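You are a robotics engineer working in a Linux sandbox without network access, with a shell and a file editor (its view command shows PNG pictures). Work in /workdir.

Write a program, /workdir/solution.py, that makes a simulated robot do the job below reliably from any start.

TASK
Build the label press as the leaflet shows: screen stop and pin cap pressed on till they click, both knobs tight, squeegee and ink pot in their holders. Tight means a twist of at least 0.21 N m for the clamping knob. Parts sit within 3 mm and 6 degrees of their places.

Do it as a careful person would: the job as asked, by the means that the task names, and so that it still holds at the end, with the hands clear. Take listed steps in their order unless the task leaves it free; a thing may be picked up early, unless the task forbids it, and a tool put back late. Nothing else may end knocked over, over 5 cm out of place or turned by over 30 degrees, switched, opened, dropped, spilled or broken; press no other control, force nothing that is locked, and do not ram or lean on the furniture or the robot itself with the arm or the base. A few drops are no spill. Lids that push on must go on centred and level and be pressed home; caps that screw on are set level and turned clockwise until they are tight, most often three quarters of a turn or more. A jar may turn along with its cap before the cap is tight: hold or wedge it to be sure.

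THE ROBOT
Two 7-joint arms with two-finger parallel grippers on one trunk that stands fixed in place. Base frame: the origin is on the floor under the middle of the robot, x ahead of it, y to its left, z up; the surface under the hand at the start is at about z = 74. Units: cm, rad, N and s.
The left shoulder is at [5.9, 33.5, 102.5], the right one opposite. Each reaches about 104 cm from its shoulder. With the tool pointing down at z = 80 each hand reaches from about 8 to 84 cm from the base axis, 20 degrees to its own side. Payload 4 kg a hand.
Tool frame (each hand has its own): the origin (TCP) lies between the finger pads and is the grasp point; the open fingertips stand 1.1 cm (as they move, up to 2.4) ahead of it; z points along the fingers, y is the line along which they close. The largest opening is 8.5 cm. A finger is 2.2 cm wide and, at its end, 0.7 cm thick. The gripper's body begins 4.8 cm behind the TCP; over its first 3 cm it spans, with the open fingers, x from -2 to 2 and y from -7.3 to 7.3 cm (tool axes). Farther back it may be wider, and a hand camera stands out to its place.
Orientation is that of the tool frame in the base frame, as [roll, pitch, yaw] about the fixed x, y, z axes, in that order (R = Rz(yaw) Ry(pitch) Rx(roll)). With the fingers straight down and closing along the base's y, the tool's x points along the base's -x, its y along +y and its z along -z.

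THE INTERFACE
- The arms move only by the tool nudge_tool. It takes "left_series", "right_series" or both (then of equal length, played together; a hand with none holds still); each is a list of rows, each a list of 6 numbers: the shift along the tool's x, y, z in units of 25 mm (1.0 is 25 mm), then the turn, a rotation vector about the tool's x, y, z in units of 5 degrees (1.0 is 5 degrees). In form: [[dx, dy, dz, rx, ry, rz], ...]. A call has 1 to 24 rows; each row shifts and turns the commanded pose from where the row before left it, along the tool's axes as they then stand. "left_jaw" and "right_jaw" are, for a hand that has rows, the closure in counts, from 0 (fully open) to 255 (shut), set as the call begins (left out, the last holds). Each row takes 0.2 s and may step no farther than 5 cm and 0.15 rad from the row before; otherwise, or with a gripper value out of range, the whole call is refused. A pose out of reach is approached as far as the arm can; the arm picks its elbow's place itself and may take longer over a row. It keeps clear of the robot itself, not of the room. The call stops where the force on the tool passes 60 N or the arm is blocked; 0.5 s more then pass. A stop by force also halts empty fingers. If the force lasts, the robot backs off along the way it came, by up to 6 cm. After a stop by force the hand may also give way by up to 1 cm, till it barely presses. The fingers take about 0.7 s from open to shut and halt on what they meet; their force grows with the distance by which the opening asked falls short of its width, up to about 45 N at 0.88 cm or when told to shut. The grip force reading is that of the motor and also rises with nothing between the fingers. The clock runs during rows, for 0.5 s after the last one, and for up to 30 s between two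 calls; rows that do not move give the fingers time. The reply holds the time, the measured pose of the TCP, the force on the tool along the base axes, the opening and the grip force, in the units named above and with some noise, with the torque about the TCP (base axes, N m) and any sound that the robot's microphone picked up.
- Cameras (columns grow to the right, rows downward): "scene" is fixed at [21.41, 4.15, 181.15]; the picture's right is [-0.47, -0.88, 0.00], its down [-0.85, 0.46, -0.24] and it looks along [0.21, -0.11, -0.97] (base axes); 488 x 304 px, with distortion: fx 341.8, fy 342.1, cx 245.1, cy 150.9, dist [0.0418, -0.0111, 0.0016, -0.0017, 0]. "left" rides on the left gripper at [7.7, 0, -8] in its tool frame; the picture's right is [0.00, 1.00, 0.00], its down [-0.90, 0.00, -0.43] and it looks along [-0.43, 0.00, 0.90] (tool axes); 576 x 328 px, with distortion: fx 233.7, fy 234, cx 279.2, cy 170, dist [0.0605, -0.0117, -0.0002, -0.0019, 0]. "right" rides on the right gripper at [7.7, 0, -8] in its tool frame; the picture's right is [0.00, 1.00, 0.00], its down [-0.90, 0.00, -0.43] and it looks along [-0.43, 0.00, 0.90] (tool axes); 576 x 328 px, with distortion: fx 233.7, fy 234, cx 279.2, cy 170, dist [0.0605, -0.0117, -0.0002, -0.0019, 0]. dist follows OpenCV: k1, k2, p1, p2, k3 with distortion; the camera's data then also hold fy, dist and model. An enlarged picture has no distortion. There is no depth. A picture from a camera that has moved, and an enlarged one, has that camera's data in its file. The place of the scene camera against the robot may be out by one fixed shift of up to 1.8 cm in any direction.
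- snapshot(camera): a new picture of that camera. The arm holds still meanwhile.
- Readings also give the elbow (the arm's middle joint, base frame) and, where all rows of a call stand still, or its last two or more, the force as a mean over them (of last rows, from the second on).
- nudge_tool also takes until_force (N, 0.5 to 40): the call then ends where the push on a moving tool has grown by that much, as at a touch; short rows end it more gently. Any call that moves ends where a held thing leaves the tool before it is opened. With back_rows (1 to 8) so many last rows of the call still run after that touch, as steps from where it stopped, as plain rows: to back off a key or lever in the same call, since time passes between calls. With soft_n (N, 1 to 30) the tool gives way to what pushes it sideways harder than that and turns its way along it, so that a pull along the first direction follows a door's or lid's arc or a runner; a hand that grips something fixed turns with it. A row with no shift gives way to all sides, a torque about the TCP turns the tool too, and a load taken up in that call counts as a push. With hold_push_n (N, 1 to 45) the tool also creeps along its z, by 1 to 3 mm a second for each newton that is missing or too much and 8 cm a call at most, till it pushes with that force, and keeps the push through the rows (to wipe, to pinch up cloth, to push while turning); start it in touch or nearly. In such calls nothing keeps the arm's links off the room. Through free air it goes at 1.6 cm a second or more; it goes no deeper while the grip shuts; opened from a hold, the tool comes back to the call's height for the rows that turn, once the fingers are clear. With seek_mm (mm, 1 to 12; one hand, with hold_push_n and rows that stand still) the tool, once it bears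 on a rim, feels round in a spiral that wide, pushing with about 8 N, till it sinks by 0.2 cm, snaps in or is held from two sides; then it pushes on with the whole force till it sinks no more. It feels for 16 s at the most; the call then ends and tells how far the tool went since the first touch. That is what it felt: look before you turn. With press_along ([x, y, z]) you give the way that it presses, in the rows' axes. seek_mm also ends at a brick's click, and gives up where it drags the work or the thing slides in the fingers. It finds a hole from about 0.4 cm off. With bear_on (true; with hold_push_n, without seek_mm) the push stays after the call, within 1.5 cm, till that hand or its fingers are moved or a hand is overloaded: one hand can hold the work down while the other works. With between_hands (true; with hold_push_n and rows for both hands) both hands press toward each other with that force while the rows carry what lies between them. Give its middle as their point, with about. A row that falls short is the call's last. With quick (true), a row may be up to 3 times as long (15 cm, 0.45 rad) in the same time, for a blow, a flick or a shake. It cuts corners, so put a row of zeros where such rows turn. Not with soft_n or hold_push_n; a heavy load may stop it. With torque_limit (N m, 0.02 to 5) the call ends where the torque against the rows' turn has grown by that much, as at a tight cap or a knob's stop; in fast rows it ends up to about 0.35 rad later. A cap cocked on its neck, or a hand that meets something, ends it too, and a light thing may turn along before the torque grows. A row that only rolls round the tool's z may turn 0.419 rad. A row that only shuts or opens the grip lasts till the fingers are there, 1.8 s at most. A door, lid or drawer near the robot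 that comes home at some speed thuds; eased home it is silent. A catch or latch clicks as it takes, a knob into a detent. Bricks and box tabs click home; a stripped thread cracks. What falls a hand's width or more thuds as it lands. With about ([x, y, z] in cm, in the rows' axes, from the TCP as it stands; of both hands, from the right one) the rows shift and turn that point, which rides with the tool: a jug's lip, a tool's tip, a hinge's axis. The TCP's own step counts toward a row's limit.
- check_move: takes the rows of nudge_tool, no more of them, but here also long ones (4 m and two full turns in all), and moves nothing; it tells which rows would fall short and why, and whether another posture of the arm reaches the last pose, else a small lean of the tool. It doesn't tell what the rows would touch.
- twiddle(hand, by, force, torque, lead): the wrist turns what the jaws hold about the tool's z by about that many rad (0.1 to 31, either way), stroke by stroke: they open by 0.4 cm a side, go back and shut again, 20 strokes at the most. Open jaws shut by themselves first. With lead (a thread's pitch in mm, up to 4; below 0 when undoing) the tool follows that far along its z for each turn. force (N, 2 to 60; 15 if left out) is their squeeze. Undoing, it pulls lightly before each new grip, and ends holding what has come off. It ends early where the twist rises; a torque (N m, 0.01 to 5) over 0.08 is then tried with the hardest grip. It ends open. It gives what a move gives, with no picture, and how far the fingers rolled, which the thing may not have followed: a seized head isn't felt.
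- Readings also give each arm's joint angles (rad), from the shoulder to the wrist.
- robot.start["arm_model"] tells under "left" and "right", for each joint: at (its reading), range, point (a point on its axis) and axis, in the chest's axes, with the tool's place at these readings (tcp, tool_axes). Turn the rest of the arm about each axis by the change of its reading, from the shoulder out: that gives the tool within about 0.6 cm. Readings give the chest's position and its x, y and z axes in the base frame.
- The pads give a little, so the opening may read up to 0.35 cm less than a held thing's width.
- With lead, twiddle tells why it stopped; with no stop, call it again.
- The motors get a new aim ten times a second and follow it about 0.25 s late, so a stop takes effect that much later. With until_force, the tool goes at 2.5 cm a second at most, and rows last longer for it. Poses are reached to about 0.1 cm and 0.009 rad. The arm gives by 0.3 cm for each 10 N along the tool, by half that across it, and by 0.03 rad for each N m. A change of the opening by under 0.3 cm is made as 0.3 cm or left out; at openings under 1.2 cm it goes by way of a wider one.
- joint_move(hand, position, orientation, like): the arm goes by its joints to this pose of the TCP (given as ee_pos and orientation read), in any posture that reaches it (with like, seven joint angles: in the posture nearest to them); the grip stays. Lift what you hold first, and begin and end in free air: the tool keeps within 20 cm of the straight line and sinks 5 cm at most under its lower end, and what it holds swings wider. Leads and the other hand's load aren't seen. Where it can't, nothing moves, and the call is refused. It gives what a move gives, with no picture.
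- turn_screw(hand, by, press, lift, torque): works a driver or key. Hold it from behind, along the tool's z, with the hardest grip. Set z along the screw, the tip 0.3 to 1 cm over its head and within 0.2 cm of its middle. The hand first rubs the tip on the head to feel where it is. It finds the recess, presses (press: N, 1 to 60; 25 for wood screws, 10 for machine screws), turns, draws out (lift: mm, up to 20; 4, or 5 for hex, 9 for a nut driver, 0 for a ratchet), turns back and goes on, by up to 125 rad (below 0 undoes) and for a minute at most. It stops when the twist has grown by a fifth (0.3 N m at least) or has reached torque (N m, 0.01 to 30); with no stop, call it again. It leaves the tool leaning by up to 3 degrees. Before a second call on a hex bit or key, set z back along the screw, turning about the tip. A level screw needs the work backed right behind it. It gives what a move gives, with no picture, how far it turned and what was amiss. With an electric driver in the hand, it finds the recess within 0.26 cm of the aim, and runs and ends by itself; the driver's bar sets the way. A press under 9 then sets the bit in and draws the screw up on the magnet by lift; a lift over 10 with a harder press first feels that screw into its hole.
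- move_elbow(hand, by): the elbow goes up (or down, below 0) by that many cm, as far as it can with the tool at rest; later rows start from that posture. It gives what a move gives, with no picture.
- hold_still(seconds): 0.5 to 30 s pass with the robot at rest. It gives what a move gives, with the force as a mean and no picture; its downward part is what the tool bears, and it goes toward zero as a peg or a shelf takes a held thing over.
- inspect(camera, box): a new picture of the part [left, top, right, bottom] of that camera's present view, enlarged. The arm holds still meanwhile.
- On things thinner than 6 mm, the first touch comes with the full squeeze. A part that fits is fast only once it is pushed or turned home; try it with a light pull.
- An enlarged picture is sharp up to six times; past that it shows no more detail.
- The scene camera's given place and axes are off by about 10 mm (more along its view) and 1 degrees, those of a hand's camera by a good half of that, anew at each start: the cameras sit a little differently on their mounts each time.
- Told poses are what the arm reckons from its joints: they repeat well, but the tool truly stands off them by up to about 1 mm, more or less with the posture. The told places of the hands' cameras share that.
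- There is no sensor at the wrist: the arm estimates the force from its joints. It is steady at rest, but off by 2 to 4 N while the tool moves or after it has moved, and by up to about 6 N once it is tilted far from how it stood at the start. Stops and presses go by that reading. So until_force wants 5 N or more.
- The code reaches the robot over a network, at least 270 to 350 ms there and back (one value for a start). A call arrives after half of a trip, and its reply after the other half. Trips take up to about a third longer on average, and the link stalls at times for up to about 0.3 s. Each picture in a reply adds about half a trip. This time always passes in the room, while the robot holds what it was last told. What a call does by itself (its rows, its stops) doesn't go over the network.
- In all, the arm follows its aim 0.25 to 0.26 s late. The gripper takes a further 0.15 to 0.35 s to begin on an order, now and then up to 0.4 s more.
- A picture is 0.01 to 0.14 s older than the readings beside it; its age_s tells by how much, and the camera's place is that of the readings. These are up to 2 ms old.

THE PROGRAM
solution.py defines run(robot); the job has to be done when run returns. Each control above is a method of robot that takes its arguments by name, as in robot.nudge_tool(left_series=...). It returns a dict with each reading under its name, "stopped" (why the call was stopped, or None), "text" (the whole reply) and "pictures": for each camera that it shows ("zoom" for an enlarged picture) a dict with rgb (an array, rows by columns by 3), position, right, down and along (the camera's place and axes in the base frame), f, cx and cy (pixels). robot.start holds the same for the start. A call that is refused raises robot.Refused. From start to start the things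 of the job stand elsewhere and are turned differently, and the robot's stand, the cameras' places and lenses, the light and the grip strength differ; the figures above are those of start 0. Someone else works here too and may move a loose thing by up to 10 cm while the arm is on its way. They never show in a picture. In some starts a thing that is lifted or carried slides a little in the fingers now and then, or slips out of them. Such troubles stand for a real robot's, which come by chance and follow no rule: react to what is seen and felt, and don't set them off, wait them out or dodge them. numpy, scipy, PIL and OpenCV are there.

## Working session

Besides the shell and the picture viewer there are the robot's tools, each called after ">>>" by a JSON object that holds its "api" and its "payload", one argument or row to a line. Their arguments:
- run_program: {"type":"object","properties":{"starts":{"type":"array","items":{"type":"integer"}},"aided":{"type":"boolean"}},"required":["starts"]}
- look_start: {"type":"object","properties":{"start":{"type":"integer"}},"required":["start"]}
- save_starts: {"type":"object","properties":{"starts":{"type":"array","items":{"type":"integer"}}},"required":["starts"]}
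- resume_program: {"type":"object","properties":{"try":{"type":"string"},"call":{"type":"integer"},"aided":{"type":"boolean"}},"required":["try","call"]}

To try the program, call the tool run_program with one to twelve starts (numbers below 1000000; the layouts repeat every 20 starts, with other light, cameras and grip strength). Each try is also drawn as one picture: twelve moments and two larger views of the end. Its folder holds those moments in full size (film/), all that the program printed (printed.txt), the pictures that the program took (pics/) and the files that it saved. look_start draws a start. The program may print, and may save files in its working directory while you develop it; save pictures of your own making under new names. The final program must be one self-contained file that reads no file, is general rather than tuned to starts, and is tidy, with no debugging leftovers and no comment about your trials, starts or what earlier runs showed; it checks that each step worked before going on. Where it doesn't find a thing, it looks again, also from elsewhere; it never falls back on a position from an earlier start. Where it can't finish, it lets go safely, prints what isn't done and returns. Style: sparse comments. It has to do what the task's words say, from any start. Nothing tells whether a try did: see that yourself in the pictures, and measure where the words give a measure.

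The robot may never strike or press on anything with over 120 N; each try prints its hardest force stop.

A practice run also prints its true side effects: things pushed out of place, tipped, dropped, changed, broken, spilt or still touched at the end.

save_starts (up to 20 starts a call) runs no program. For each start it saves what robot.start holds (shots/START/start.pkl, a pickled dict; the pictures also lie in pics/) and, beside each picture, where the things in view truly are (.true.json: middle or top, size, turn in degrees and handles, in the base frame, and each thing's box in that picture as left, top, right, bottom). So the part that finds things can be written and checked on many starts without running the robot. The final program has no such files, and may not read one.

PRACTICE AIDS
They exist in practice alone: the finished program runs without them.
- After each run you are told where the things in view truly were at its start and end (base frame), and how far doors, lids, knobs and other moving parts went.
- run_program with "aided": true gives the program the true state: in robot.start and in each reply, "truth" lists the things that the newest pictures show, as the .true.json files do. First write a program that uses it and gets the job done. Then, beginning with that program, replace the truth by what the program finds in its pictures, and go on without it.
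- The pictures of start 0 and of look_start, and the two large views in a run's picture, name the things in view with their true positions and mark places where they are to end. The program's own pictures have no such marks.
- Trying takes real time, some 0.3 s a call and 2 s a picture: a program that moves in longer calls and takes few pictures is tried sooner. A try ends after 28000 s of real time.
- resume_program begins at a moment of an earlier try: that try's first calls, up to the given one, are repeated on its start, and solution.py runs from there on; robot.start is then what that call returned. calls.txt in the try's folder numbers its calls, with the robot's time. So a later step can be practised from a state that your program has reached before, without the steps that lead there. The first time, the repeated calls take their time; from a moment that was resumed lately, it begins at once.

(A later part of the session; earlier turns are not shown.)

```bash
cd /workdir && cat src/h_job.py
```

```text
# ---------------------------------------------------------------- the job

class Seat:
    """A part's place on the base, the way that it goes in and how deep. A free part may stand at any turn."""

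    def __init__(self, kind, place, depth, way=-Z, on_head=False, free=False, drop=0.0, slack=0.45):
        self.kind, self.place, self.depth, self.way = kind, frame(place), depth, way
        self.on_head, self.free, self.drop, self.slack = on_head, free, drop, slack
        self.thing, self.done = None, False

    def allows(self, off):
        along = off[:3] @ self.way
        return abs(along) < self.slack and norm(off[:3] - along * self.way) < 0.45 and norm(off[3:]) < 0.1


HEAD_PLACE = frame((0, HINGE_Y, 5.3))
GIVE = 1.1  # how far the arm yields before the base slides


def seats():
    return [Seat(STOP, (0, -10.7, PLATE), 1.6, free=True), Seat(POST, (0, -3.2, PLATE), 1.8), Seat(PLATEN, (0, -3.2, 3.8), 1.0),
            *(Seat(BLOCK, (x, HINGE_Y, PLATE), 1.8) for x in (-5.35, 5.35)), Seat(HEAD, HEAD_PLACE[:3, 3], 2.9),
            Seat(PIN, (-6.22, HINGE_Y, HINGE_Z), 13.65, X, free=True, slack=3.4),
            Seat(CAP, (6.25, HINGE_Y, HINGE_Z), 1.3, -X, free=True, slack=0.7),
            Seat(SCREEN, (0, -1.6, 6.1), 2.6, on_head=True), Seat(BAR, (0, 7, 6.5), 2.2, on_head=True, drop=0.5),
            *(Seat(KNOB, (x, 7, 7.6), 1.1, on_head=True, free=True, drop=0.45, slack=0.85) for x in (-3, 3)),
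            Seat(POT, (8.9, -5, PLATE), 1.2, free=True), Seat(SQUEEGEE, (-9.3, -5, PLATE), 3.0)]


class Job(Handler):
    def __init__(self, robot):
        super().__init__(robot)
        self.seats, self.tried, self.failures = seats(), None, []

    def seat(self, kind):
        return next(seat for seat in self.seats if seat.kind is kind)

    def part(self, kind):
        return self.seat(kind).thing

    def goal(self, seat, near=None):
        """Where the part belongs; of the poses that are alike, the one nearest to near."""
        T = (self.part(HEAD).T @ inv(HEAD_PLACE) if seat.on_head else self.base.T) @ seat.place
        if near is None:
            return T
        T = max(T @ seat.kind.alike, key=lambda P: np.trace(P[:3, :3].T @ near[:3, :3]))
        if seat.free:
            axis = np.abs(seat.way)
            T = T @ spin(axis * (rotvec(T[:3, :3].T @ near[:3, :3]) @ axis))
        return T

    def way(self, seat):
        return self.base.T[:3, :3] @ seat.way

    def register(self, hand, views):
        """Corrects the hand's pose by the look of the base, so that both are known in the same terms."""
        prior = np.array([0.2, 0.2, 0.1, 0.005, 0.005, 0.01])
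        fit = settle(BASE.shape, self.base.T, views, prior, (span(0.6), span(0.6), span(0.15, 0.15)), self.bodies([self.base]),
                     frame(views[0].eye))
        note("register", gap(self.base.T, fit.T).round(3), round(fit.support, 2), round(fit.count))  #dev
        if fit.count < 60:
            return
        if fit.support < (0.28 if fit.count > 250 else 0.18):
            raise Shifted("the base is not where it was")
        move = self.base.T @ inv(fit.T)
        hand.offset = move @ hand.offset
        for view in views:
            view.told = move @ view.told
        if fit.support > 0.45 and fit.count > 300:
            hand.usual = hand.usual + (apply(hand.offset, self.base.mid) - self.base.mid - hand.usual) * (0.3, 0.3, 0)

    def follow_head(self, views):
        """The head has some play on its blocks, and what lies on it goes along."""
        head = self.part(HEAD)
        prior = np.array([0.2, 0.15, 0.03, 0.005, 0.005, 0.01])
        home = self.base.T @ HEAD_PLACE
        fit = settle(head.shape, nudged(home, gap(home, head.T) * (1, 1, 0, 0, 0, 0.5)), views, prior, (span(0.4), span(0.3), [0]),
                     self.near(head.mid, 12, [head, self.base]))
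        note("head", gap(HEAD_PLACE, inv(self.base.T) @ fit.T).round(3), round(fit.support, 2), round(fit.count))  #dev
        if fit.count > 60 and fit.support > 0.3:
            move = nudged(home, gap(home, fit.T) * (1, 1, 0, 0, 0, 1)) @ inv(head.T)
            for thing in [head] + [seat.thing for seat in self.seats if seat.on_head and seat.thing]:
                thing.T = move @ thing.T

    def look(self, hand, seat, points, margin=1.5):
        """The whole view and an enlargement of these points, in the base's terms."""
        views = [hand.picture(), hand.picture(points, margin)]
        self.register(hand, views)
        if seat.on_head:
            self.follow_head(views)
        return views

    def aim(self, hand, seat, back):
        """The tool's pose that holds the part so far before its place."""
        return shifted(self.goal(seat, hand.T @ hand.grip), -self.way(seat) * back) @ inv(hand.grip)

    def short(self, hand, seat):
        """How far the held part still has to go."""
        short = (self.aim(hand, seat, 0) @ hand.grip - hand.T @ hand.grip)[:3, 3] @ self.way(seat)
        note("short", round(short, 2))  #dev
        return short

    def hands_toward(self, way):
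        """The hands that can work from this side of the base without crossing the other."""
        return [hand for hand in self.hands if hand.side * way[1] > -0.4]

    def approach(self, seat):
        """The poses that the part passes on its way in."""
        goal, way = self.goal(seat), self.way(seat)
        backs = seat.depth + 2, seat.depth / 2 + 0.5, seat.drop
        return [shifted(goal, -way * backs[0] + Z * 3), *(shifted(goal, -way * back) for back in backs)]

    def handicaps(self, seat):
        """Costs, for each hand and grasp, of being the one that fits the part."""
        fit = self.hands_toward(-self.way(seat))
        costs = np.array([[20 * (hand not in fit) + 3 * max(0, self.failures.count((seat.kind, hand)) - 1)] for hand in self.hands])
        if seat.kind is CAP:
            # The other hand needs reach and room at the far end of the pin.
            pokes = self.pokes(self.end_of(self.seat(PIN)), -self.way(seat))[0]
            costs = costs + [[3 * np.isinf(self.other(hand).arm.ease(pokes)[0]).mean()] for hand in self.hands]
            return costs + [0.15 * (apply(G, hand_corners(2.5)[1]) @ seat.way).max() for G in grasps_of(CAP)[0]]
        return costs

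    def present(self, seat):
        """Brings a part before its seat."""
        way = self.way(seat)
        plan = self.fetch(seat.kind, self.approach(seat), self.handicaps(seat))
        hand = plan.hand
        home = plan.target @ inv(hand.grip)
        stops = [shifted(home, -way * (seat.depth + 2 - seat.drop))]
        if seat.kind is PIN:
            # From where the pin sets out, its hand's camera does not see the base.
            stops = [shifted(home, Z * 4.5 - way * 2), shifted(stops[0], Z * 3), stops[0]]
        self.tried = plan
        hand.travel(stops[0], then=[*stops[1:], home])
        if stops[1:]:
            self.look(hand, seat, self.base.corners)
            for T in stops[1:]:
                hand.check(hand.line(T))
        return hand

    def line_up(self, hand, seat, helper=None):
        for _ in range(4):
            points = np.r_[hand.load, hand.load + self.way(seat) * 3]
            self.regard(hand, [self.look(eye, seat, points, 1.0)[1] for eye in (helper, hand) if eye])
            tool = self.aim(hand, seat, seat.depth + 0.7)
            off = apply(tool @ hand.grip, seat.kind.shape.corners) - hand.load
            note("line up", gap(hand.T @ hand.grip, tool @ hand.grip).round(3))  #dev
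            if norm(gap(hand.T, tool)[3:]) > 0.6:
                raise Trouble(f"the {seat.kind.name} has turned in the fingers")
            hand.check(hand.line(tool, 1.0))
            if np.linalg.norm(off, axis=1).max() < 0.3:
                return

    def advance(self, hand, seat, back, force):
        """Pushes the part on till it is so far before its place, feeling for the hole where it sticks."""
        for seek in (3, 4, None):
            hand.push(self.aim(hand, seat, back - 0.12), force)
            if self.short(hand, seat) < back + 0.22:
                return True
            if seek is None:
                return False
            hand.bear(self.way(seat), force + 3, seek_mm=seek)
            if self.short(hand, seat) < back + 0.26:
                return True
            hand.offset = shifted(hand.offset, self.aside(hand, seat))

    def aside(self, hand, seat):
        """The shift across the way that would put the held part on its line."""
        d, way = (self.aim(hand, seat, 0) @ hand.grip - hand.T @ hand.grip)[:3, 3], self.way(seat)
        return d - way * (d @ way)

    def draw_back(self, hand, seat):
        hand.line(shifted(hand.T, -self.way(seat) * max(0.5, seat.depth + 2 - self.short(hand, seat))), 1.0, until_force=25)
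        hand.check()

    def insert(self, hand, seat, helper=None, force=9):
        for _ in range(3):
            self.line_up(hand, seat, helper)
            if self.advance(hand, seat, seat.drop, force):
                return
            self.draw_back(hand, seat)
        raise Trouble(f"the {seat.kind.name} does not go in")

    def release(self, hand, seat):
        thing = hand.held
        self.let_go(hand, 0.6)
        thing.T, thing.fitted, seat.thing = self.goal(seat, thing.T), True, thing

    def examine(self, seat, views):
        """How far the part is off its place, in the base's axes, and how much the pictures speak for that or against it."""
        thing = seat.thing
        back = np.arange(0.6 if seat.way[0] else 0, -min(seat.depth, 3) - 0.3, -0.12)
        reach = [span(0.24, 0.12) if k == 0 else k * back for k in (self.way(seat) @ thing.T[:3, :3]).round()]
        turns = [spin(Z * a) for a in np.radians(range(0, 72, 8))] if seat.kind is KNOB else [np.eye(4)]
        fit = settle(thing.shape, thing.T, views, np.array([0.12, 0.12, 0.15, 0.02, 0.02, 0.03]), reach,
                     self.near(thing.mid, 10, [thing]), turns=turns)
        off = gap(inv(self.base.T) @ self.goal(seat, fit.T), inv(self.base.T) @ fit.T)
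        note("examine", thing.name, off.round(3), round(fit.support, 2), round(fit.count), round(fit.weakest, 2), 0)  #dev
        proof = (fit.weakest - 0.25) * (fit.count > 40)
        if seat.on_head and proof > 0.05 and norm(off[:3]) < 0.5:
            thing.T = nudged(thing.T, gap(thing.T, fit.T) * (1, 1, 0, 0, 0, 1))
        return off, proof

    def offsets(self, seat, hand=None):
        """Examines the part from where the hand stands, then from other sides."""
        if hand:
            hand.set_jaw(OPEN)
            yield self.examine(seat, self.look(hand, seat, seat.thing.corners))
        point = apply(seat.thing.T, seat.kind.pinches[0][0])
        for hand in self.look_round(point, 26, hand):
            yield self.examine(seat, self.look(hand, seat, seat.thing.corners))

    def confirm(self, seat, hand=None):
        """Looks at a part that has been let go till the case is clear. One that is not in its place counts as loose again."""
        total = 0.0
        for off, proof in self.offsets(seat, hand):
            total += proof if seat.allows(off) else -min(abs(proof), 0.15)
            if not -0.35 < total < 0.1:
                break
        if total <= 0:
            self.forget(seat.thing, True)
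            seat.thing = None
            raise Trouble(f"the {seat.kind.name} is not in its place")

    def end_of(self, seat):
        """Where the outer end of the pin or of its cap belongs."""
        return apply(self.goal(seat), (-1.9 if seat.kind is PIN else 2.16, 0, 0))

    def shove(self, seat, short, beyond):
        """Pushes on the end of the pin or of its cap with the shut fingers."""
        way, end = self.way(seat), self.end_of(seat)
        hand = min(self.hands_toward(-way), key=lambda hand: norm((end - way * 20 - hand.arm.shoulder)[:2]))
        self.poke(hand, end - way * short, way)
        start = hand.T
        hand.push(shifted(start, way * (2 + short + beyond)), 14)
        hand.line(start, 1.0)
        hand.line(shifted(hand.T, Z * HOVER), 2.5)

    def centre_pin(self):
        """The pin can stand off along its axis, for the blocks can lean."""
        pin, cap, lead = self.seat(PIN), self.seat(CAP), 0.0
        for attempt, within in enumerate((0.16, 0.18, 0.2, 0.28)):
            seen = list(itertools.islice((off[0] for off, proof in self.offsets(pin) if proof > 0), 2))
            off = np.mean(seen) if seen else 0.0
            note("centre pin", np.round(seen, 2))  #dev
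            if abs(off) < within or (off > 0 and cap.thing is None):
                return
            if attempt < 3:
                lead = np.clip(lead - 0.8 * off * bool(attempt), -0.5, 0.5)
                self.shove(*((pin, -off, lead) if off < 0 else (cap, off, -lead)))
        raise Trouble("the hinge pin stays off its middle")

    def pokes(self, point, way):
        """Poses with the shut fingers 2 cm before the point, ready to push it along the way, and their costs."""
        tips = np.array([(x, y, fingertip(0)) for x in (-1.1, 1.1) for y in (-0.7, 0.7)])
        poses, costs = [], []
        for yaw, lean, roll in itertools.product(np.radians(range(0, 360, 30)), np.radians([0, 20, 40, 60]), np.radians(range(0, 360, 90))):
            R = rot(Z * (heading(self.base.T) + yaw)) @ rot(-Y * lean) @ DOWN @ rot(Z * roll)
            reach = tips @ R.T @ way
            if R[:, 2] @ way > -0.01 and abs(R[:, 1] @ way) < 0.6:
                poses.append(frame(point - way * 2 - R @ tips[reach > reach.max() - 0.05].mean(0), R))
                costs.append(2 * abs(R[:, 1] @ way) + abs(lean - (0.35 if abs(way[2]) < 0.5 else 0)))
        return poses, np.array(costs)

    def poke(self, hand, point, way, alone=True):
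        if not self.view_from(hand, *self.pokes(point, way), alone, 0.0, 0.3, way * 3):
            raise Trouble("the fingers can't get there to push")

    def watch(self, hand, point, axis):
        """Brings the hand's camera to a low view of the point, across the axis."""
        across = math.atan2(axis[1], axis[0]) + math.pi / 2
        ways = list(itertools.product((22, 30), (0, math.pi), np.radians([0, -25, 25, -45, 45]), np.radians([65, 55, 45]), np.radians([0, 90, 180, 270])))
        poses = [hand.looking(point, distance, across + side + swerve, tilt, roll) for distance, side, swerve, tilt, roll in ways]
        costs = [distance / 30 + 1.5 * abs(swerve) + 2 * (1.2 - tilt) for distance, _, swerve, tilt, _ in ways]
        return self.view_from(hand, poses, np.array(costs), False)

    def fit_plain(self, seat):
        hand = self.present(seat)
        self.insert(hand, seat)
        self.release(hand, seat)
        return hand

    def holds_fast(self, hand, seat):
        """Tries the held part with a light pull."""
        start = hand.T
        fast = bool(hand.push(shifted(start, -self.way(seat) * 1.5), 6)["stopped"])
        if fast:
            hand.line(start, 0.5)
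        return fast

    def fit_stop(self, seat):
        hand, snaps = self.present(seat), self.snaps
        self.insert(hand, seat)
        for force in (22, 32, 42):
            if self.snaps <= snaps:
                hand.bear(-Z, force, 6)
        hand.bear(-Z, 1.5, 5)
        self.short(hand, seat)  #dev
        if self.snaps <= snaps and not self.holds_fast(hand, seat):
            raise Trouble("the screen stop does not click")
        self.release(hand, seat)
        return hand

    def slide_base(self, way, by):
        """Takes the base by its pillar and slides it along."""
        tools = [self.base.T @ frame((0, 6.4, 3.2 + fingertip(6)), rot(Z * yaw) @ DOWN) for yaw in (math.pi / 2, -math.pi / 2)]
        hand = self.stand_over(tools, 8)
        tool = min(tools, key=lambda T: norm(gap(T, hand.T)[3:]))
        self.register(hand, [hand.picture()])
        hand.check(hand.line(tool, 1.5, until_force=9))
        hand.set_jaw(0)
        hand.line(shifted(tool, way * (by + GIVE)), 0.3, rest=3)
        hand.line(shifted(hand.T, -way * GIVE), 0.5)
        hand.set_jaw(OPEN)
        self.move_base(shifted(self.base.T, way * (gap(tool, hand.T)[:3] @ way)))
        hand.line(shifted(hand.T, Z * 8), 2)
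        self.find_base_again()

    def pin_has_room(self, by):
        """Whether the pin could be put in, were the base so much farther along the pin's way."""
        pin, sketch = self.seat(PIN), copy.copy(self)
        sketch.things = [self.base, *(Thing(seat.kind, self.goal(seat)) for seat in self.seats if seat.kind in (BLOCK, HEAD)),
                         *(Thing(LEAFLET, shifted(leaflet.T, -self.way(pin) * by)) for leaflet in self.loose(LEAFLET))]
        planner = Planner(sketch, Thing(PIN, self.goal(pin)))
        return any(planner.options(hand, self.approach(pin), 0.7, 0.02)[0].min() < 3 for hand in self.hands_toward(-self.way(pin)))

    def clear_way(self):
        """Slides the bare base along, should the leaflet stand where the pin has to set out."""
        for spare in (0.5, 0.3, 0.2):
            by = next((by for by in np.arange(0, 9, 0.25) if self.pin_has_room(by - spare)), 0)
            note("clear way", by)  #dev
            if not by:
                return
            self.slide_base(self.way(self.seat(PIN)), by + 0.3)

    def fit_pin(self, seat):
        way, hand = self.way(seat), self.present(seat)
        helper = self.other(hand)
        self.insert(hand, seat, helper if self.watch(helper, self.goal(seat)[:3, 3] - way * 4, way) else None, 12)
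        self.park(helper)
        self.release(hand, seat)
        return hand

    def squeeze(self, hands, way, by, **options):
        """Moves the two hands toward each other, the first along the way, each by so much."""
        n = max(1, round(abs(by) / 0.05)) if by > 0 else 3
        rows = [[[*(sign * way @ hand.T[:3, :3] * by / n / 2.5).tolist(), 0, 0, 0]] * n for hand, sign in zip(hands, (1, -1))]
        self.call("nudge_tool", **{f"{hand.name}_series": series for hand, series in zip(hands, rows)}, **options)
        for hand in hands:
            hand.reckon([])
        return np.mean([-sign * way @ hand.reading("force") for hand, sign in zip(hands, (1, -1))])

    def fit_cap(self, seat):
        """The other hand backs the pin while the cap is pressed on."""
        way, hand = self.way(seat), self.present(seat)
        backer, snaps = self.other(hand), self.snaps
        self.poke(backer, self.end_of(self.seat(PIN)), -way, False)
        backing = shifted(backer.T, -way * 1.95)
        backer.line(backing, 0.25, until_force=7)
        try:
            self.insert(hand, seat)
            force = self.squeeze((hand, backer), way, 0)
            for _ in range(7):
                if self.snaps <= snaps and force < 36:
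                    force = self.squeeze((hand, backer), way, 0.4)
                    note("squeeze", round(force, 1))  #dev
            self.short(hand, seat)  #dev
            for _ in range(4):
                if force > 4:
                    force = self.squeeze((hand, backer), way, -0.035 * force)
                    note("ease", round(force, 1))  #dev
            if self.snaps <= snaps and not self.holds_fast(hand, seat):
                raise Trouble("the pin cap does not click")
            self.release(hand, seat)
            backer.line(backing, 0.25, until_force=10)
        except Trouble:
            if hand.held:
                self.draw_back(hand, seat)
                hand.grip = hand.grip @ END_FOR_END  # it may have been offered with its closed end
            raise
        finally:
            backer.line(shifted(backer.T, way * 2.5), 1.0)
        self.park(backer)
        return hand

    def fit_screen(self, seat):
        hand = self.present(seat)
        self.insert(hand, seat)
        square = self.base.T @ seat.place
        square[2, 3] = (hand.T @ hand.grip)[2, 3]
        hand.push(square @ inv(hand.grip), 7)
        self.release(hand, seat)
        return hand

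    def fit_knob(self, seat):
        hand = self.present(seat)
        self.insert(hand, seat, force=6)
        self.twiddle(hand, 6)
        self.release(hand, seat)
        return hand

    def twiddle(self, hand, angle):
        reply = self.call("twiddle", hand=hand.name, by=angle, torque=0.35, lead=0.8)
        hand.reckon([])
        return reply

    def stand_over(self, tools, rise):
        """Brings a hand to the easiest of these poses, but so much higher."""
        for hand in sorted(self.hands, key=lambda hand: (hand.parked, norm((tools[0][:3, 3] - hand.arm.shoulder)[:2]))):
            costs = np.array([0 if hand.parked else 0.2 * norm(gap(hand.T, T)[3:]) for T in tools])
            if self.view_from(hand, [shifted(T, Z * rise) for T in tools], costs, ahead=-Z * rise):
                return hand
        raise Trouble("neither hand can get over the press")

    def is_tight(self, hand):
        """Whether the knob between the open fingers withstands a twist well over the one that counts as tight."""
        for limit, turn in ((0.45, 0.3), (0.3, 0.6)):
            hand.set_jaw(0)
            if hand.opening < 2.2:
                raise Trouble("the knob is not between the fingers")
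            stopped = hand.play([[0, 0, 0, 0, 0, turn]] * round(3.6 / turn), torque_limit=limit)["stopped"]
            hand.set_jaw(4.6)
            if "torque" in str(stopped):
                return True
        return False

    def tighten(self, seat):
        grasps = [frame((0, 0, 3.6), rot(Z * yaw) @ DOWN) for yaw in np.radians(range(0, 360, 15))]
        hand = self.stand_over([self.goal(seat) @ G for G in grasps], 5)
        grasp = min(grasps, key=lambda G: norm(gap(self.goal(seat) @ G, hand.T)[3:]))
        self.look(hand, seat, self.part(HEAD).corners)
        tool, rolled = self.goal(seat) @ grasp, 0
        hand.check(hand.line(shifted(tool, Z * 2.5), jaw=4.8, rest=2))
        for _ in range(7):
            hand.check(hand.line(tool, 1.0, until_force=12))
            reply = self.twiddle(hand, 16)
            rolled += reply.get("fingers rolled", 12)
            if reply["stopped"] or rolled > 45:
                hand.check(hand.line(tool, 1.0, jaw=4.6, until_force=12))
                if self.is_tight(hand):
                    hand.line(shifted(hand.T, Z * HOVER), 2.5)
                    return hand
        raise Trouble("the knob does not get tight")

    def square_up(self, seat):
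        """The hinge has play. A pinch on the screen's side, where that belongs, brings it to the middle."""
        place, screen = self.base.T @ seat.place, seat.thing
        grasps = [frame((x, y, 0.45 + fingertip(1.6)), rot(Z * yaw) @ DOWN)
                  for x in (5.2, -5.2) for y in (-0.5, -3) for yaw in (math.pi / 2, -math.pi / 2)]
        planner, lead = Planner(self, screen), 0.0
        grasps = [G for G in grasps if planner.room(place @ G, 3.0, 0.2)]
        for attempt in range(4):
            hand = self.stand_over([place @ G for G in grasps], 9)
            views = self.look(hand, seat, screen.corners, 0.5)
            fit = settle(screen.shape, place, views, np.array([0.3, 0.3, 0.05, 0.02, 0.01, 0.05]), (span(0.7), span(0.3), [0]),
                         self.bodies([screen]), turns=[spin(Z * a) for a in span(0.06, 0.015)])
            off = (inv(place) @ fit.T)[0, 3]
            note("square", gap(np.eye(4), inv(place) @ fit.T).round(3), round(fit.support, 2), round(fit.count))  #dev
            if fit.support > 0.25:
                screen.T = nudged(place, gap(place, fit.T) * (1, 1, 0, 0, 0, 1))
            if fit.support < 0.25 or abs(off) < (0.12, 0.15, 0.18, 0.28)[attempt]:
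                return
            if attempt < 3:
                lead = np.clip(lead - off * (0.7 if attempt else 0.2), -0.3, 0.3)
                tool = place @ frame((lead, 0, 0)) @ min(grasps, key=lambda G: norm(gap(shifted(place @ G, Z * 9), hand.T)))
                hand.check(hand.line(shifted(tool, Z * 2.5), jaw=3.4, rest=2))
                hand.check(hand.line(tool, 1.0, until_force=9))
                hand.set_jaw(0)
                hand.set_jaw(3.0)
                hand.line(shifted(hand.T, Z * 4), 2)
        raise Trouble("the screen stays off its middle")

    def fit(self, seat):
        steps = {STOP: self.fit_stop, PIN: self.fit_pin, CAP: self.fit_cap, SCREEN: self.fit_screen, KNOB: self.fit_knob}
        if seat.thing is None:
            self.confirm(seat, steps.get(seat.kind, self.fit_plain)(seat))
        elif seat.kind is not KNOB:
            self.confirm(seat)
        if seat.kind in (PIN, CAP):
            self.centre_pin()
        if seat.kind is KNOB:
            self.confirm(seat, self.tighten(seat))
            if all(other.done for other in self.seats if other.kind is KNOB and other is not seat):
                self.square_up(self.seat(SCREEN))
                self.centre_pin()

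    def recover(self, trouble):
        """Empties the hands. A sort of part that has failed twice is looked at anew, as it may have been mistaken."""
        plan, self.tried = self.tried, None
        for hand in self.hands:
            self.unload(hand)
        if plan:
            self.shun(plan)
            kind = plan.key[0]
            self.failures.append((kind, plan.hand))
            for thing in self.loose(kind) if self.failures.count((kind, plan.hand)) > 1 else ():
                self.forget(thing, True)
        if isinstance(trouble, Shifted):
            self.find_base_again()

    def persist(self, step, *arguments):
        """Tries a step till it works, clearing up between the tries."""
        trouble = None
        for _ in range(7):
            checkpoint(self)  #dev
            try:
                if trouble:
                    self.recover(trouble)
                self.tried = None
                return step(*arguments)
            except Lost:
                raise
            except (Trouble, self.robot.Refused, ValueError, IndexError, np.linalg.LinAlgError, cv2.error) as new:
                print(new)
                note(_tb.format_exc()) if not isinstance(new, Trouble) else None  #dev
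                trouble = new
        raise trouble

    def build(self):
        if not self.surveyed:
            self.persist(self.survey)
            self.persist(self.clear_way)
        for seat in self.seats:
            if not seat.done:
                if seat.kind is SCREEN and self.upset:
                    self.persist(self.fit, self.seat(PLATEN))  # whatever fell may have knocked it off
                self.persist(self.fit, seat)
                seat.done = True

    def stand_clear(self):
        for step, hand in itertools.product((self.unload, self.park), self.hands):
            try:
                step(hand)
            except (Trouble, self.robot.Refused) as trouble:
                print(trouble)


def run(robot):
    job = Job(robot)
    try:
        job.build()
    except Exception as trouble:
        print("Stopping:", trouble)
        note(_tb.format_exc())  #dev
    job.stand_clear()
    left = [seat.kind.name for seat in job.seats if not seat.done]
    print("Not done: " + ", ".join(left) if left else "The press is built.")
```

```bash
cd /workdir && cat src/c_fit.py dev/env.py dev/rec.py
```

```text
# ---------------------------------------------------------------- fitting shapes to pictures

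class View:
    """One picture as a pinhole image. fix is the camera's true place against its told one."""

    def __init__(self, pic, fix=None, tint=None):
        self.K = np.array([[pic["f"], 0, pic["cx"]], [0, pic.get("fy", pic["f"]), pic["cy"]], [0, 0, 1.0]])
        self.rgb = np.ascontiguousarray(pic["rgb"])
        h, w = self.rgb.shape[:2]
        self.valid = np.ones((h, w), bool)
        if pic.get("dist") is not None:
            u, v = cv2.initUndistortRectifyMap(self.K, np.array(pic["dist"], float), None, self.K, (w, h), cv2.CV_32F)
            self.rgb = cv2.remap(self.rgb, u, v, cv2.INTER_CUBIC, borderMode=cv2.BORDER_REPLICATE)
            self.valid = (u > 2) & (u < w - 3) & (v > 2) & (v < h - 3)
        axes = np.c_[pic["right"], pic["down"], pic["along"]]
        self.told = frame(pic["position"], Rotation.from_matrix(axes).as_matrix())
        self.fix = np.eye(4) if fix is None else fix
        self.tint, self.mount, self.fingers = tint, np.eye(4), []
        self.develop()

    def develop(self):
        self.f, (self.h, self.w) = self.K[0, 0], self.rgb.shape[:2]
        light = np.log(cv2.GaussianBlur(self.rgb.astype(np.float32), (0, 0), 0.7) + 30)
        grey = light.mean(2, keepdims=True)
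        self.image = np.ascontiguousarray(0.58 * grey + 1.5 * (light - grey))

    def coarse(self, point, density):
        """The same view, shrunk to about so many pixels a cm at this point."""
        view = copy.copy(self)
        s = min(1.0, density * apply(inv(self.T), point)[2] / self.f)
        size = round(self.w * s), round(self.h * s)
        sx, sy = size[0] / self.w, size[1] / self.h
        view.K = np.array([[sx, 0, sx / 2 - 0.5], [0, sy, sy / 2 - 0.5], [0, 0, 1]]) @ self.K
        view.rgb = cv2.resize(self.rgb, size, interpolation=cv2.INTER_AREA)
        view.valid = cv2.resize(np.uint8(self.valid), size, interpolation=cv2.INTER_NEAREST) > 0
        view.develop()
        gx, gy = (cv2.Sobel(view.image, -1, *d, scale=1 / 8) for d in ((1, 0), (0, 1)))
        g = np.array([((gx * math.cos(a) + gy * math.sin(a)) ** 2).sum(2) for a in np.arange(8) * math.pi / 8])
        view.edges = g / (g + 0.035 ** 2) * (g / (g + np.roll(g, 4, 0) + 1e-9)) ** 2
        return view

    def slide(self, shape, T, reach, others=()):
        """For each shift of up to reach pixels, how much of the shape's edges the coarse picture shows; and their sum."""
        k = self.visible(shape, T, others, 260)
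        _, uv, normal = self.lines(shape, T, k)
        way = np.round(np.arctan2(normal[:, 1], normal[:, 0]) * 8 / math.pi).astype(int) % 8
        edges = np.pad(self.edges, ((0, 0), (reach, reach), (reach, reach)), constant_values=0.1)
        windows = np.lib.stride_tricks.sliding_window_view(edges, (2 * reach + 1,) * 2, (1, 2))
        weights = self.weights(shape, T, k)
        return np.tensordot(weights, windows[(way, *self.cells(uv))], 1), weights.sum() + 1e-6

    @property
    def T(self):
        return self.told @ self.fix

    @property
    def tool(self):
        return self.told @ inv(self.mount)

    @property
    def screens(self):
        return [(shape, self.tool) for shape in self.fingers]

    @property
    def eye(self):
        return self.T[:3, 3]

    def pixels(self, P):
        C = apply(inv(self.T), P)
        return (C / np.maximum(C[..., 2:], 1e-3)) @ self.K[:2].T

    def cells(self, uv):
        return (np.clip(uv[..., 1] + 0.5, 0, self.h - 1).astype(int), np.clip(uv[..., 0] + 0.5, 0, self.w - 1).astype(int))

    def inside(self, uv):
        return ((uv > 3) & (uv < (self.w - 4, self.h - 4))).all(-1) & self.valid[self.cells(uv)]

    def on_level(self, uv, z):
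        uv = np.asarray(uv, float)
        d = np.concatenate([uv, np.ones(uv.shape[:-1] + (1,))], -1) @ np.linalg.inv(self.K).T @ self.T[:3, :3].T
        return self.eye + d * ((z - self.eye[2]) / np.minimum(d[..., 2], -1e-3))[..., None]

    def open_to(self, P, others=()):
        free = self.inside(self.pixels(P))
        for shape, T in [*self.screens, *others]:
            k = np.flatnonzero(free)
            free[k] = ~shape.hides(apply(inv(T), P[k]), apply(inv(T), self.eye), 0.05)
        return free

    def visible(self, shape, T, others=(), most=700):
        eye = apply(inv(T), self.eye)
        k = shape.facing(eye)
        k = k[self.open_to(apply(T, shape.P[k]), others)]
        k = k[~shape.hides(shape.P[k], eye)]
        return k[np.linspace(0, len(k) - 1, most).astype(int)] if len(k) > most else k

    def lines(self, shape, T, k):
        """Where the edge points k fall in the picture, and the normals of their edges there."""
        P = apply(T, shape.P[k])
        uv = self.pixels(P)
        along = unit(self.pixels(P + 0.01 * shape.tangent[k] @ T[:3, :3].T) - uv)
        return P, uv, np.c_[-along[:, 1], along[:, 0]]

    def weights(self, shape, T, k):
        """An edge counts for less where it is foreshortened."""
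        ray = unit(apply(inv(T), self.eye) - shape.P[k])
        return shape.weight[k] * np.linalg.norm(np.cross(ray, shape.tangent[k]), axis=1)

    def steps(self, uv, normal, reach):
        """The strength of the picture's edges along each normal, from -reach to reach pixels."""
        s = np.arange(-reach - 1, reach + 2, dtype=np.float32)
        total = 0
        for side in (-2.0, 0.0, 2.0):
            at = (uv + side * np.c_[normal[:, 1], -normal[:, 0]])[:, None] + s[:, None] * normal[:, None]
            total = total + cv2.remap(self.image, at.astype(np.float32), None, cv2.INTER_LINEAR,
                                      borderMode=cv2.BORDER_REPLICATE)
        return np.linalg.norm(total[:, 2:] - total[:, :-2], axis=2) / 6

    def match(self, uv, normal, spread):
        """For each point the offset to the likeliest edge near it, and how clear that edge is."""
        reach = int(min(2.5 * spread.max() + 2, 45))
        g = self.steps(uv, normal, reach)
        a, b, c = g[:, :-2], g[:, 1:-1], g[:, 2:]
        s = np.arange(1 - reach, reach)
        clear = np.where((b > a) & (b >= c), b * b / (b * b + EDGE ** 2), 0)
        k = (clear * (b + 0.01) ** 0.3 * np.exp(-0.5 * (s / spread[:, None]) ** 2)).argmax(1)
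        i = np.arange(len(k))
        a, b, c = a[i, k], b[i, k], c[i, k]
        return s[k] + 0.5 * (a - c) / np.minimum(a - 2 * b + c, -1e-9) * (clear[i, k] > 0), clear[i, k]

    def pull(self, shape, T, k, spread, aim=None, swell=0.0):
        """Residuals in cm, their weights, and how they change as the shape moves or swells, or the camera moves."""
        P, uv, normal = self.lines(shape, T, k)
        C = apply(inv(self.T), P)
        scale = self.f / C[:, 2]
        g = np.c_[normal, -(normal * C[:, :2]).sum(1) / C[:, 2]]
        world = g @ self.T[:3, :3].T
        out = shape.outward(k, apply(inv(T), self.eye), world @ T[:3, :3])
        uv, spread = uv + normal * (swell * out * scale)[:, None], np.maximum(spread * scale, 0.9)
        offset, clear = self.match(uv, normal, spread) if aim is None else (((aim - uv) * normal).sum(1), 1)
        near = 1 / (1 + (offset / (0.7 * spread)) ** 2) ** 2
        return (offset / scale, self.weights(shape, T, k) * clear * near, np.c_[world, np.cross(P - T[:3, 3], world), out],
                -np.c_[g, np.cross(C, g)])


EDGE = 0.014
POINT_ERROR = 0.06
SWELL = 0.03  # how far outlines may seem to stand out, or in, as a whole
FINE = 0.12, 0.08, 0.05, 0.04, 0.03, 0.03
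FLAT = np.array([2.0, 2.0, 0.02, 0.002, 0.002, 0.5])
LYING = np.array([2.0, 2.0, 0.05, 0.05, 0.05, 0.5])
ADRIFT = np.array([0.5, 0.5, 0.5, 0.2, 0.2, 0.2])


class Fit:
    """A pose, the share of the shape's edges that the pictures show there, and the least such share across any axis."""

    def __init__(self, T, got, total):
        self.T, self.support, self.count = T, got[0] / total[0], total[0]
        self.weakest = ((got + 0.04 * got[0]) / (total + 0.04 * total[0])).min()


def refine(shape, T0, views, prior=FLAT, spreads=(0.3, 0.2, 0.12, 0.07, 0.04, 0.03, 0.03), others=(), start=None,
           about=None):
    """The pose near T0 at which the shape's edges lie on those of the pictures; prior holds in the frame about."""
    T = T0 if start is None else start
    about = frame(apply(T0, shape.mid)) if about is None else about
    B = np.kron(np.eye(2), about[:3, :3].T)
    B[:3, 3:] = about[:3, :3].T @ np.cross(np.eye(3), about[:3, 3] - T0[:3, 3]).T
    stiff = B.T @ np.diag(1 / np.square(prior)) @ B
    seen, swell = None, 0.0
    for n, spread in enumerate(spreads):
        if n % 3 == 0:
            seen = [v.visible(shape, T, others) for v in views]
        H, b, got, total = np.pad(stiff, (0, 1)), np.r_[stiff @ gap(T, T0), -swell / SWELL ** 2], np.zeros(4), np.full(4, 1e-6)
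        H[6, 6] = 1 / SWELL ** 2
        for v, k in zip(views, seen):
            if len(k) > 3:
                r, w, J, _ = v.pull(shape, T, k, spread, swell=swell)
                shares = np.c_[np.ones(len(k)), (J[:, :3] @ T[:3, :3]) ** 2]
                got, total = got + w @ shares, total + v.weights(shape, T, k) @ shares
                w = w / max(POINT_ERROR, spread) ** 2
                H, b = H + J.T @ (J * w[:, None]), b + J.T @ (w * r)
        d = np.linalg.solve(H, b)
        T, swell = nudged(T, d[:6]), np.clip(swell + d[6], -0.02, 0.1)
    return Fit(T, got, total)


def snap(shape, T, view, reach=2.5, depths=(0,), turns=(0,), density=5, others=(), level=False):
    """The pose within reach of T, across the view or on its level, at which the edges agree best."""
    mid = apply(T, shape.mid)
    small = view.coarse(mid, density)
    scale = small.f / apply(inv(view.T), mid)[2]
    n, best = math.ceil(reach * scale), (-1, T)
    for depth, turn in itertools.product(depths, turns):
        P = frame(mid + unit(mid - view.eye) * depth, rot(Z * turn)) @ shifted(T, -mid)
        score, total = small.slide(shape, P, n, others)
        v, u = np.unravel_index(score.argmax(), score.shape)
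        if score[v, u] / total > best[0]:
            shift = view.T[:3, :2] @ (u - n, v - n) / scale
            best = score[v, u] / total, shifted(P, view.on_level(view.pixels(mid + shift), mid[2]) - mid if level else shift)
    return best[1]


def best_of(shape, poses, middle, views, others=(), density=10, penalties=0):
    """Of these poses, all much like middle, the one whose edges the pictures show best."""
    score, total = 0, 1e-6
    for view in views:
        small = view.coarse(apply(middle, shape.mid), density)
        k = small.visible(shape, middle, others, 200)
        uv, ahead = (small.pixels(P @ poses[:, :3, :3].transpose(0, 2, 1) + poses[:, None, :3, 3])
                     for P in (shape.P[k], shape.P[k] + 0.01 * shape.tangent[k]))
        way = np.round(np.arctan2(*(ahead - uv).T[::-1]).T * 8 / math.pi + 4).astype(int) % 8
        weights = small.weights(shape, middle, k)
        score = score + np.where(small.inside(uv), small.edges[(way, *small.cells(uv))], 0.1) @ weights
        total += weights.sum()
    return poses[(score / total - penalties).argmax()]


def settle(shape, T, views, prior, reach, others=(), about=None, turns=(np.eye(4),)):
    """Refines from T, and from the best of the shifts along T's axes that reach lists, and takes the better."""
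    shifts = np.array(list(itertools.product(*reach)))
    poses = T @ (np.array([frame(shift) for shift in shifts]) @ np.array(turns)[:, None]).reshape(-1, 4, 4)
    found = best_of(shape, poses, T, views, others, 10, np.tile(0.06 * np.linalg.norm(shifts, axis=1), len(turns)))
    stay, moved = (refine(shape, frame(T[:3, 3], P[:3, :3]), views, prior, (0.15, *FINE), others, P, about) for P in (T, found))
    return moved if moved.support > stay.support + 0.03 else stay


def span(reach, step=0.1):
    return np.arange(-round(reach / step), round(reach / step) + 1) * step


def calibrate(shape, T, views):
    """Moves the views' common fix and the shape together until all the views agree."""
    fix = views[0].fix
    loose = np.array([1, 1, 1, 0.03, 0.03, 0.03])
    alone = [refine(shape, snap(shape, T, v, 3, np.arange(-2, 2.1, 0.5), np.radians([-1.5, 0, 1.5])), [v], loose,
                    np.geomspace(0.35, 0.05, 15)) for v in views]
    seen = [v.visible(shape, fit.T) for v, fit in zip(views, alone)]
    aims = [v.pixels(apply(fit.T, shape.P[k])) for v, k, fit in zip(views, seen, alone)]
    stiff = np.diag(1 / np.square([9, 9, 0.5, 0.003, 0.003, 9, 0.6, 0.6, 0.6, 0.012, 0.012, 0.012]))
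    for spread in (9, 9, *np.geomspace(0.12, 0.04, 9)):
        level = frame([*T[:2, 3], TABLE], rot(Z * heading(T)))
        H, b, got, total = stiff.copy(), stiff @ np.r_[gap(T, level), -gap(np.eye(4), fix)], 0.0, 1e-6
        for v, k, aim, fit in zip(views, seen, aims, alone):
            if len(k) > 3:
                r, w, J, Jc = v.pull(shape, T, k, spread, aim if spread > 1 else None)
                got, total = got + w.sum(), total + v.weights(shape, T, k).sum()
                J, w = np.c_[J[:, :6], Jc], w / POINT_ERROR ** 2 * (fit.support ** 4 if spread > 1 else 1)
                H, b = H + J.T @ (J * w[:, None]), b + J.T @ (w * r)
        d = np.linalg.solve(H, b)
        T = nudged(T, d[:6])
        fix[:] = fix @ frame(d[6:9], rot(d[9:]))
    return Fit(T, np.array([got]), np.array([total]))
import glob as _g
note=lambda *a:None
for _f in sorted(_g.glob('/workdir/src/*.py')): exec(compile(open(_f).read(),_f,'exec'))
for _f in ('tools','data'): exec(compile(open(f'/workdir/dev/{_f}.py').read(),_f,'exec'))
np.set_printoptions(precision=3,suppress=True,linewidth=170)


# ---- development recorder
import pickle as _pickle, time as _time, traceback as _tb
np.set_printoptions(precision=3,suppress=True,linewidth=200)
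_trace=open('trace.txt','w'); _job=[None]; _rec=[None]
import re as _re
def note(*a):
    print(_re.sub(r' +',' ',_re.sub(r'np.float(64|32)\(([^)]*)\)|array',r'\2',' '.join(map(str,a)))),file=_trace,flush=True)
class Rec:
    def __init__(s,robot):
        s._r=robot; s.start=robot.start; s.Refused=robot.Refused; s.log=[('start',{},s._strip(robot.start))]; s.n=0; s.t0=_time.time(); s.wait=0; s.now=robot.start['t']; s.marks={}
    def _strip(s,rep):
        rep=dict(rep)
        rep['pictures']={c:{**p,'rgb':cv2.imencode('.png',p['rgb'])[1]} for c,p in rep.get('pictures',{}).items()}
        return rep
    def __getattr__(s,name):
        f=getattr(s._r,name)
        def g(**kw):
            t=_time.time()
            try: rep=f(**kw)
            except s.Refused as e:
                s.log.append((name,kw,str(e))); note('   # REFUSED',name,e); raise
            s.wait+=_time.time()-t
            s.n+=1; s.log.append((name,kw,s._strip(rep))); s.now=rep.get('t',s.now)
            show(s.n,name,kw,rep)
            j=_job[0]
            if j is not None and name in('inspect','snapshot'):
                s.marks[len(s.log)-1]=dict(n=s.n,things=[(t.name,t.T.copy(),t.fitted) for t in j.things],fix={h.name:h.fix.copy() for h in j.hands},tint={h.name:h.tint for h in j.hands},offset={h.name:h.offset.copy() for h in j.hands},held={h.name:(h.held.name,h.grip.copy()) for h in j.hands if h.held},mount={h.name:h.mount for h in j.hands},level=j.level,top=j.top)
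            return rep
        return g
    def save(s):
        _pickle.dump(s.log,open('log.pkl','wb')); _pickle.dump(s.marks,open('marks.pkl','wb')); print('# real %.0f s, waiting %.0f s; robot %.0f s'%(_time.time()-s.t0,s.wait,s.now))
def show(n,name,kw,rep):
    if name=='check_move':
        if 'short' in rep['text']: note('   #',n,'check',rep['text'][:260])
        return
    if name in('inspect','snapshot'): note('   #',n,name[:4],kw.get('camera'),kw.get('box','')); return
    hs=[h for h in('left','right') if h+'_series' in kw or kw.get('hand')==h]
    o={k:(np.round(v,2).tolist() if not isinstance(v,(str,bool)) else v) for k,v in kw.items() if 'series' not in k and k not in('hand','like','position','orientation')}
    known=('t:','left_','right_','chest','left joints','right joints')
    extra=[l for l in rep['text'].split('\n') if not l.startswith(known)]
    extra=[_re.sub(r'; the commanded pose now lies.*','',_re.sub(r'(left|right) joints allow.*','',l)).replace('the force on the tool changed by as much as was asked','TOUCH') for l in extra]
    note('   #',n,rep['t'],name[:5],*[f"{h[0]}{len(kw.get(h+'_series',[]))} {rep[h+'_ee_pos']} F{rep[h+'_force']} w{rep[h+'_opening']}" for h in hs],o or '',' | '.join(extra)[:400])
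import os as _os
_named={}
def _names(robot):
    d={'robot':robot}
    for k,v in list(globals().items()):
        if isinstance(v,Kind): d['K'+k]=v; d['S'+k]=v.shape
        if isinstance(v,type) and v.__module__==Kind.__module__: d['C'+v.__name__]=v
    return d
class _P(_pickle.Pickler):
    def persistent_id(s,o): return s.ids.get(id(o))
class _U(_pickle.Unpickler):
    def persistent_load(s,k): return s.names[k]
def checkpoint(job):
    r=_rec[0]; note('CHECKPOINT',r.n)
    with open('state_%d.pkl'%r.n,'wb') as f:
        p=_P(f); p.ids={id(v):k for k,v in _names(job.robot).items()}
        firsts=[h.first for h in job.hands]
        for h in job.hands: h.first=None
        p.dump(job)
        for h,v in zip(job.hands,firsts): h.first=v
def _peek(robot,path):
    u=_U(open(path,'rb')); u.names=_names(robot); return u.load()
def _load(robot,path):
    u=_U(open(path,'rb')); u.names=_names(robot); job=u.load(); job.state.update(robot.start); _job[0]=job
    
    for h in job.hands: h.mean=h.told; h.usual=getattr(h,'usual',np.zeros(3))
    job.upset=job.upset if isinstance(job.upset,dict) else {k:job.base.mid for k in job.upset}
    job.failures=getattr(job,"failures",[]); job.slid=getattr(job,"slid",0.0)
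    for t in job.things: t.doubtful=getattr(t,"doubtful",False)
    job.snaps=getattr(job,'snaps',0); job.surveyed=getattr(job,'surveyed',True)
    fresh=seats()
    for a,b in zip(fresh,job.seats): a.thing=b.thing; a.done=getattr(b,"done",b.thing is not None)
    job.seats=fresh
    _rec[0].n=int(path.split('_')[-1][:-4]); return job
_print=print
def print(*a,**k):
    _print(*a,**k)
    if 'file' not in k: _print('PRINT',*a,file=_trace,flush=True)
_init=Scene.__init__
def _init2(s,robot):
    _init(s,robot); _job[0]=s
Scene.__init__=_init2
_run=run
def run(robot):
    r=_rec[0]=Rec(robot)
    global Job,real
    if 'RESUME' in globals() and robot.start['t']>0:
        import glob
        def fits(f):
            try: j=_peek(r,f)
            except Exception: return False
            return all(norm(np.subtract(j.state[k],robot.start[k]))<0.08 for k in('left_ee_pos','right_ee_pos')) and abs(j.state['t']-robot.start['t'])<8
        path=next(f for f in sorted(glob.glob('/workdir/runs/*/state_*.pkl'),reverse=True) if fits(f)); note('RESUMED',path)
        job=_load(r,path); real=Job; Job=lambda robot:job
        if 'AFTER' in globals(): AFTER(job)
    try: _run(r)
    except Exception: print(_tb.format_exc())
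    finally:
        try: _report(r)
        except Exception: print(_tb.format_exc())
        r.save()
_NAMES={'press base':BASE,'platen post':POST,'label platen':PLATEN,'hinge block':BLOCK,'press head':HEAD,'hinge pin':PIN,'printing screen':SCREEN,'clamp bar':BAR,'squeegee':SQUEEGEE,'white ink pot':POT,'pin cap':CAP,'screen stop':STOP,'clamping knob':KNOB,'leaflet':LEAFLET}
def _truth(rep):
    t=rep.get('truth'); t=t.get('things',t) if isinstance(t,dict) else t
    if isinstance(t,dict): t=sum((v['things'] if isinstance(v,dict) else v for v in t.values()),[])
    return t
def _report(r):
    j=_job[0]
    if not r.start.get('truth') or j.base is None: return
    t=_truth(r.snapshot(camera='scene')); b=next(x for x in t if x['name']=='press base'); R=j.base.T[:3,:3]; out=[]; worst=0
    for s in j.seats:
        want=apply(s.place,s.kind.shape.mid)-(0,0,3.3)
        c=[((np.array(x['centre'])-b['centre'])@R-want,x) for x in t if _NAMES.get(x['name']) is s.kind]
        if not c: out.append(s.kind.name+' unseen'); continue
        d,x=min(c,key=lambda p:norm(p[0])); worst=max(worst,norm(d)); tilt=x['tilt']%90; tilt=min(tilt,90-tilt); dy=0 if s.free else (x['yaw']-b['yaw']+45)%90-45
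        note('TRUE',s.kind.name,d.round(2),tilt,dy)
        if norm(d)>0.22 or tilt>3 or abs(dy)>3: out.append('%s %s t%d y%d'%(s.kind.name,d.round(2),tilt,dy))
    print('# worst %.2f'%worst,'; '.join(out))
```

```bash
cd /workdir && cat dev/mk_checks.py && ls /tmp/chk | wc -l && cat /tmp/t2.py && cat /tmp/t1.py
```

```text
# collects the pictures and beliefs of every examine, relook and regard of the given runs
exec(open('dev/env.py').read())
import re,os
os.makedirs('/tmp/chk',exist_ok=True)
for d in sorted(glob.glob('runs/'+sys.argv[1])):
    name=os.path.basename(d)
    try: R=Run(name)
    except Exception: continue
    out=[]; pics=[]
    for l in R.trace:
        p=l.split()
        if len(p)>2 and p[0]=='#' and p[2] in('insp','snap'): pics.append(int(p[1]))
        m=re.match(r'(examine|relook|regard) ([a-z ]+?) [\[(]',l)
        if m:
            ns=pics[-2:] if m[1]=='examine' or (m[1]=='regard' and pics[-2]==pics[-1]-1) else pics[-1:]
            if all(n in R.by for n in ns): out.append((m[1],m[2],ns,l))
    keep={n:(R.log[R.by[n]],R.marks[R.by[n]],{k:R.state(R.by[n])[k] for k in('left_opening','right_opening')}) for o in out for n in o[2]}
    for (nm,kw,rep),m,st in keep.values():
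        for k in list(rep):
            if k not in('pictures','truth'): del rep[k]
    pickle.dump((out,keep),open(f'/tmp/chk/{name}.pkl','wb'))
48
exec(open('dev/chk.py').read())
old={}; exec(open('/tmp/src_027/g_move.py').read(),globals().copy(),old)
Old=old['Handler']
rng=np.random.default_rng(0); rows=[]; got=[]
note=lambda *a:got.append(a)
for run,name,ns,line,keep in cases('relook',sys.argv[1]):
    job=mkjob(keep,ns[-1]); v=mkview(keep,ns[-1]); hand=fakehand(v)
    thing=min((t for t in job.things if t.name==name and not t.fitted),key=lambda t:norm(v.pixels(t.mid)-(v.w/2,v.h/2)))
    thing.cradled=thing.kind is PIN and thing.mid[2]>job.level+2
    T=thing.T.copy(); ok0=Old.relook(job,hand,thing); T0=thing.T; r=[]
    long=T[:3,:3]@np.eye(3)[np.ptp(thing.shape.corners,axis=0).argmax()]*(1,1,0); a=rng.uniform(0,7)
    for d in (np.zeros(3),unit(long+1e-3*X)*rng.choice([-1,1])*rng.uniform(1,3.3),np.array([math.cos(a),math.sin(a),0])*rng.uniform(1,7)):
        thing.T=shifted(T,d); ok=job.relook(hand,thing,True); r.append((ok,norm(thing.mid-apply(T0,thing.shape.mid)),*[g for g in got if g[0]=="relook"][-1][-3:],norm(d)))
    rows.append((run,name,ns[-1],ok0,np.array(r)))
pickle.dump(rows,open('/tmp/t2_%s.pkl'%sys.argv[2],'wb'))
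exec(open('dev/chk.py').read())
last=[None]; _s=settle
def settle(*a,**k):
    last[0]=_s(*a,**k); return last[0]
rng=np.random.default_rng(0); rows=[]; got=[]
note=lambda *a:got.append(a)
for run,name,ns,line,keep in cases('examine',sys.argv[1]):
    try: job,seat,views=registered(keep,name,ns)
    except Shifted: continue
    T=seat.thing.T.copy(); r=[]
    long=np.eye(3)[np.ptp(seat.kind.shape.corners,axis=0)[:2].argmax()]
    for d in (np.zeros(3),T[:3,:3]@long*rng.choice([-1,1])*rng.uniform(0.8,2.5),unit(rng.normal(size=3))*rng.uniform(0.8,2.5)):
        seat.thing.T=shifted(T,d); job.examine(seat,views); f=last[0]
        r.append((f.support,f.weakest,got[-1][-2],f.count,norm(gap(shifted(T,d),f.T)[:3]),norm(gap(T,f.T)[:3])))
    rows.append((run,name,ns[-1],np.array(r)))
pickle.dump(rows,open('/tmp/t1_%s.pkl'%sys.argv[2],'wb'))
```

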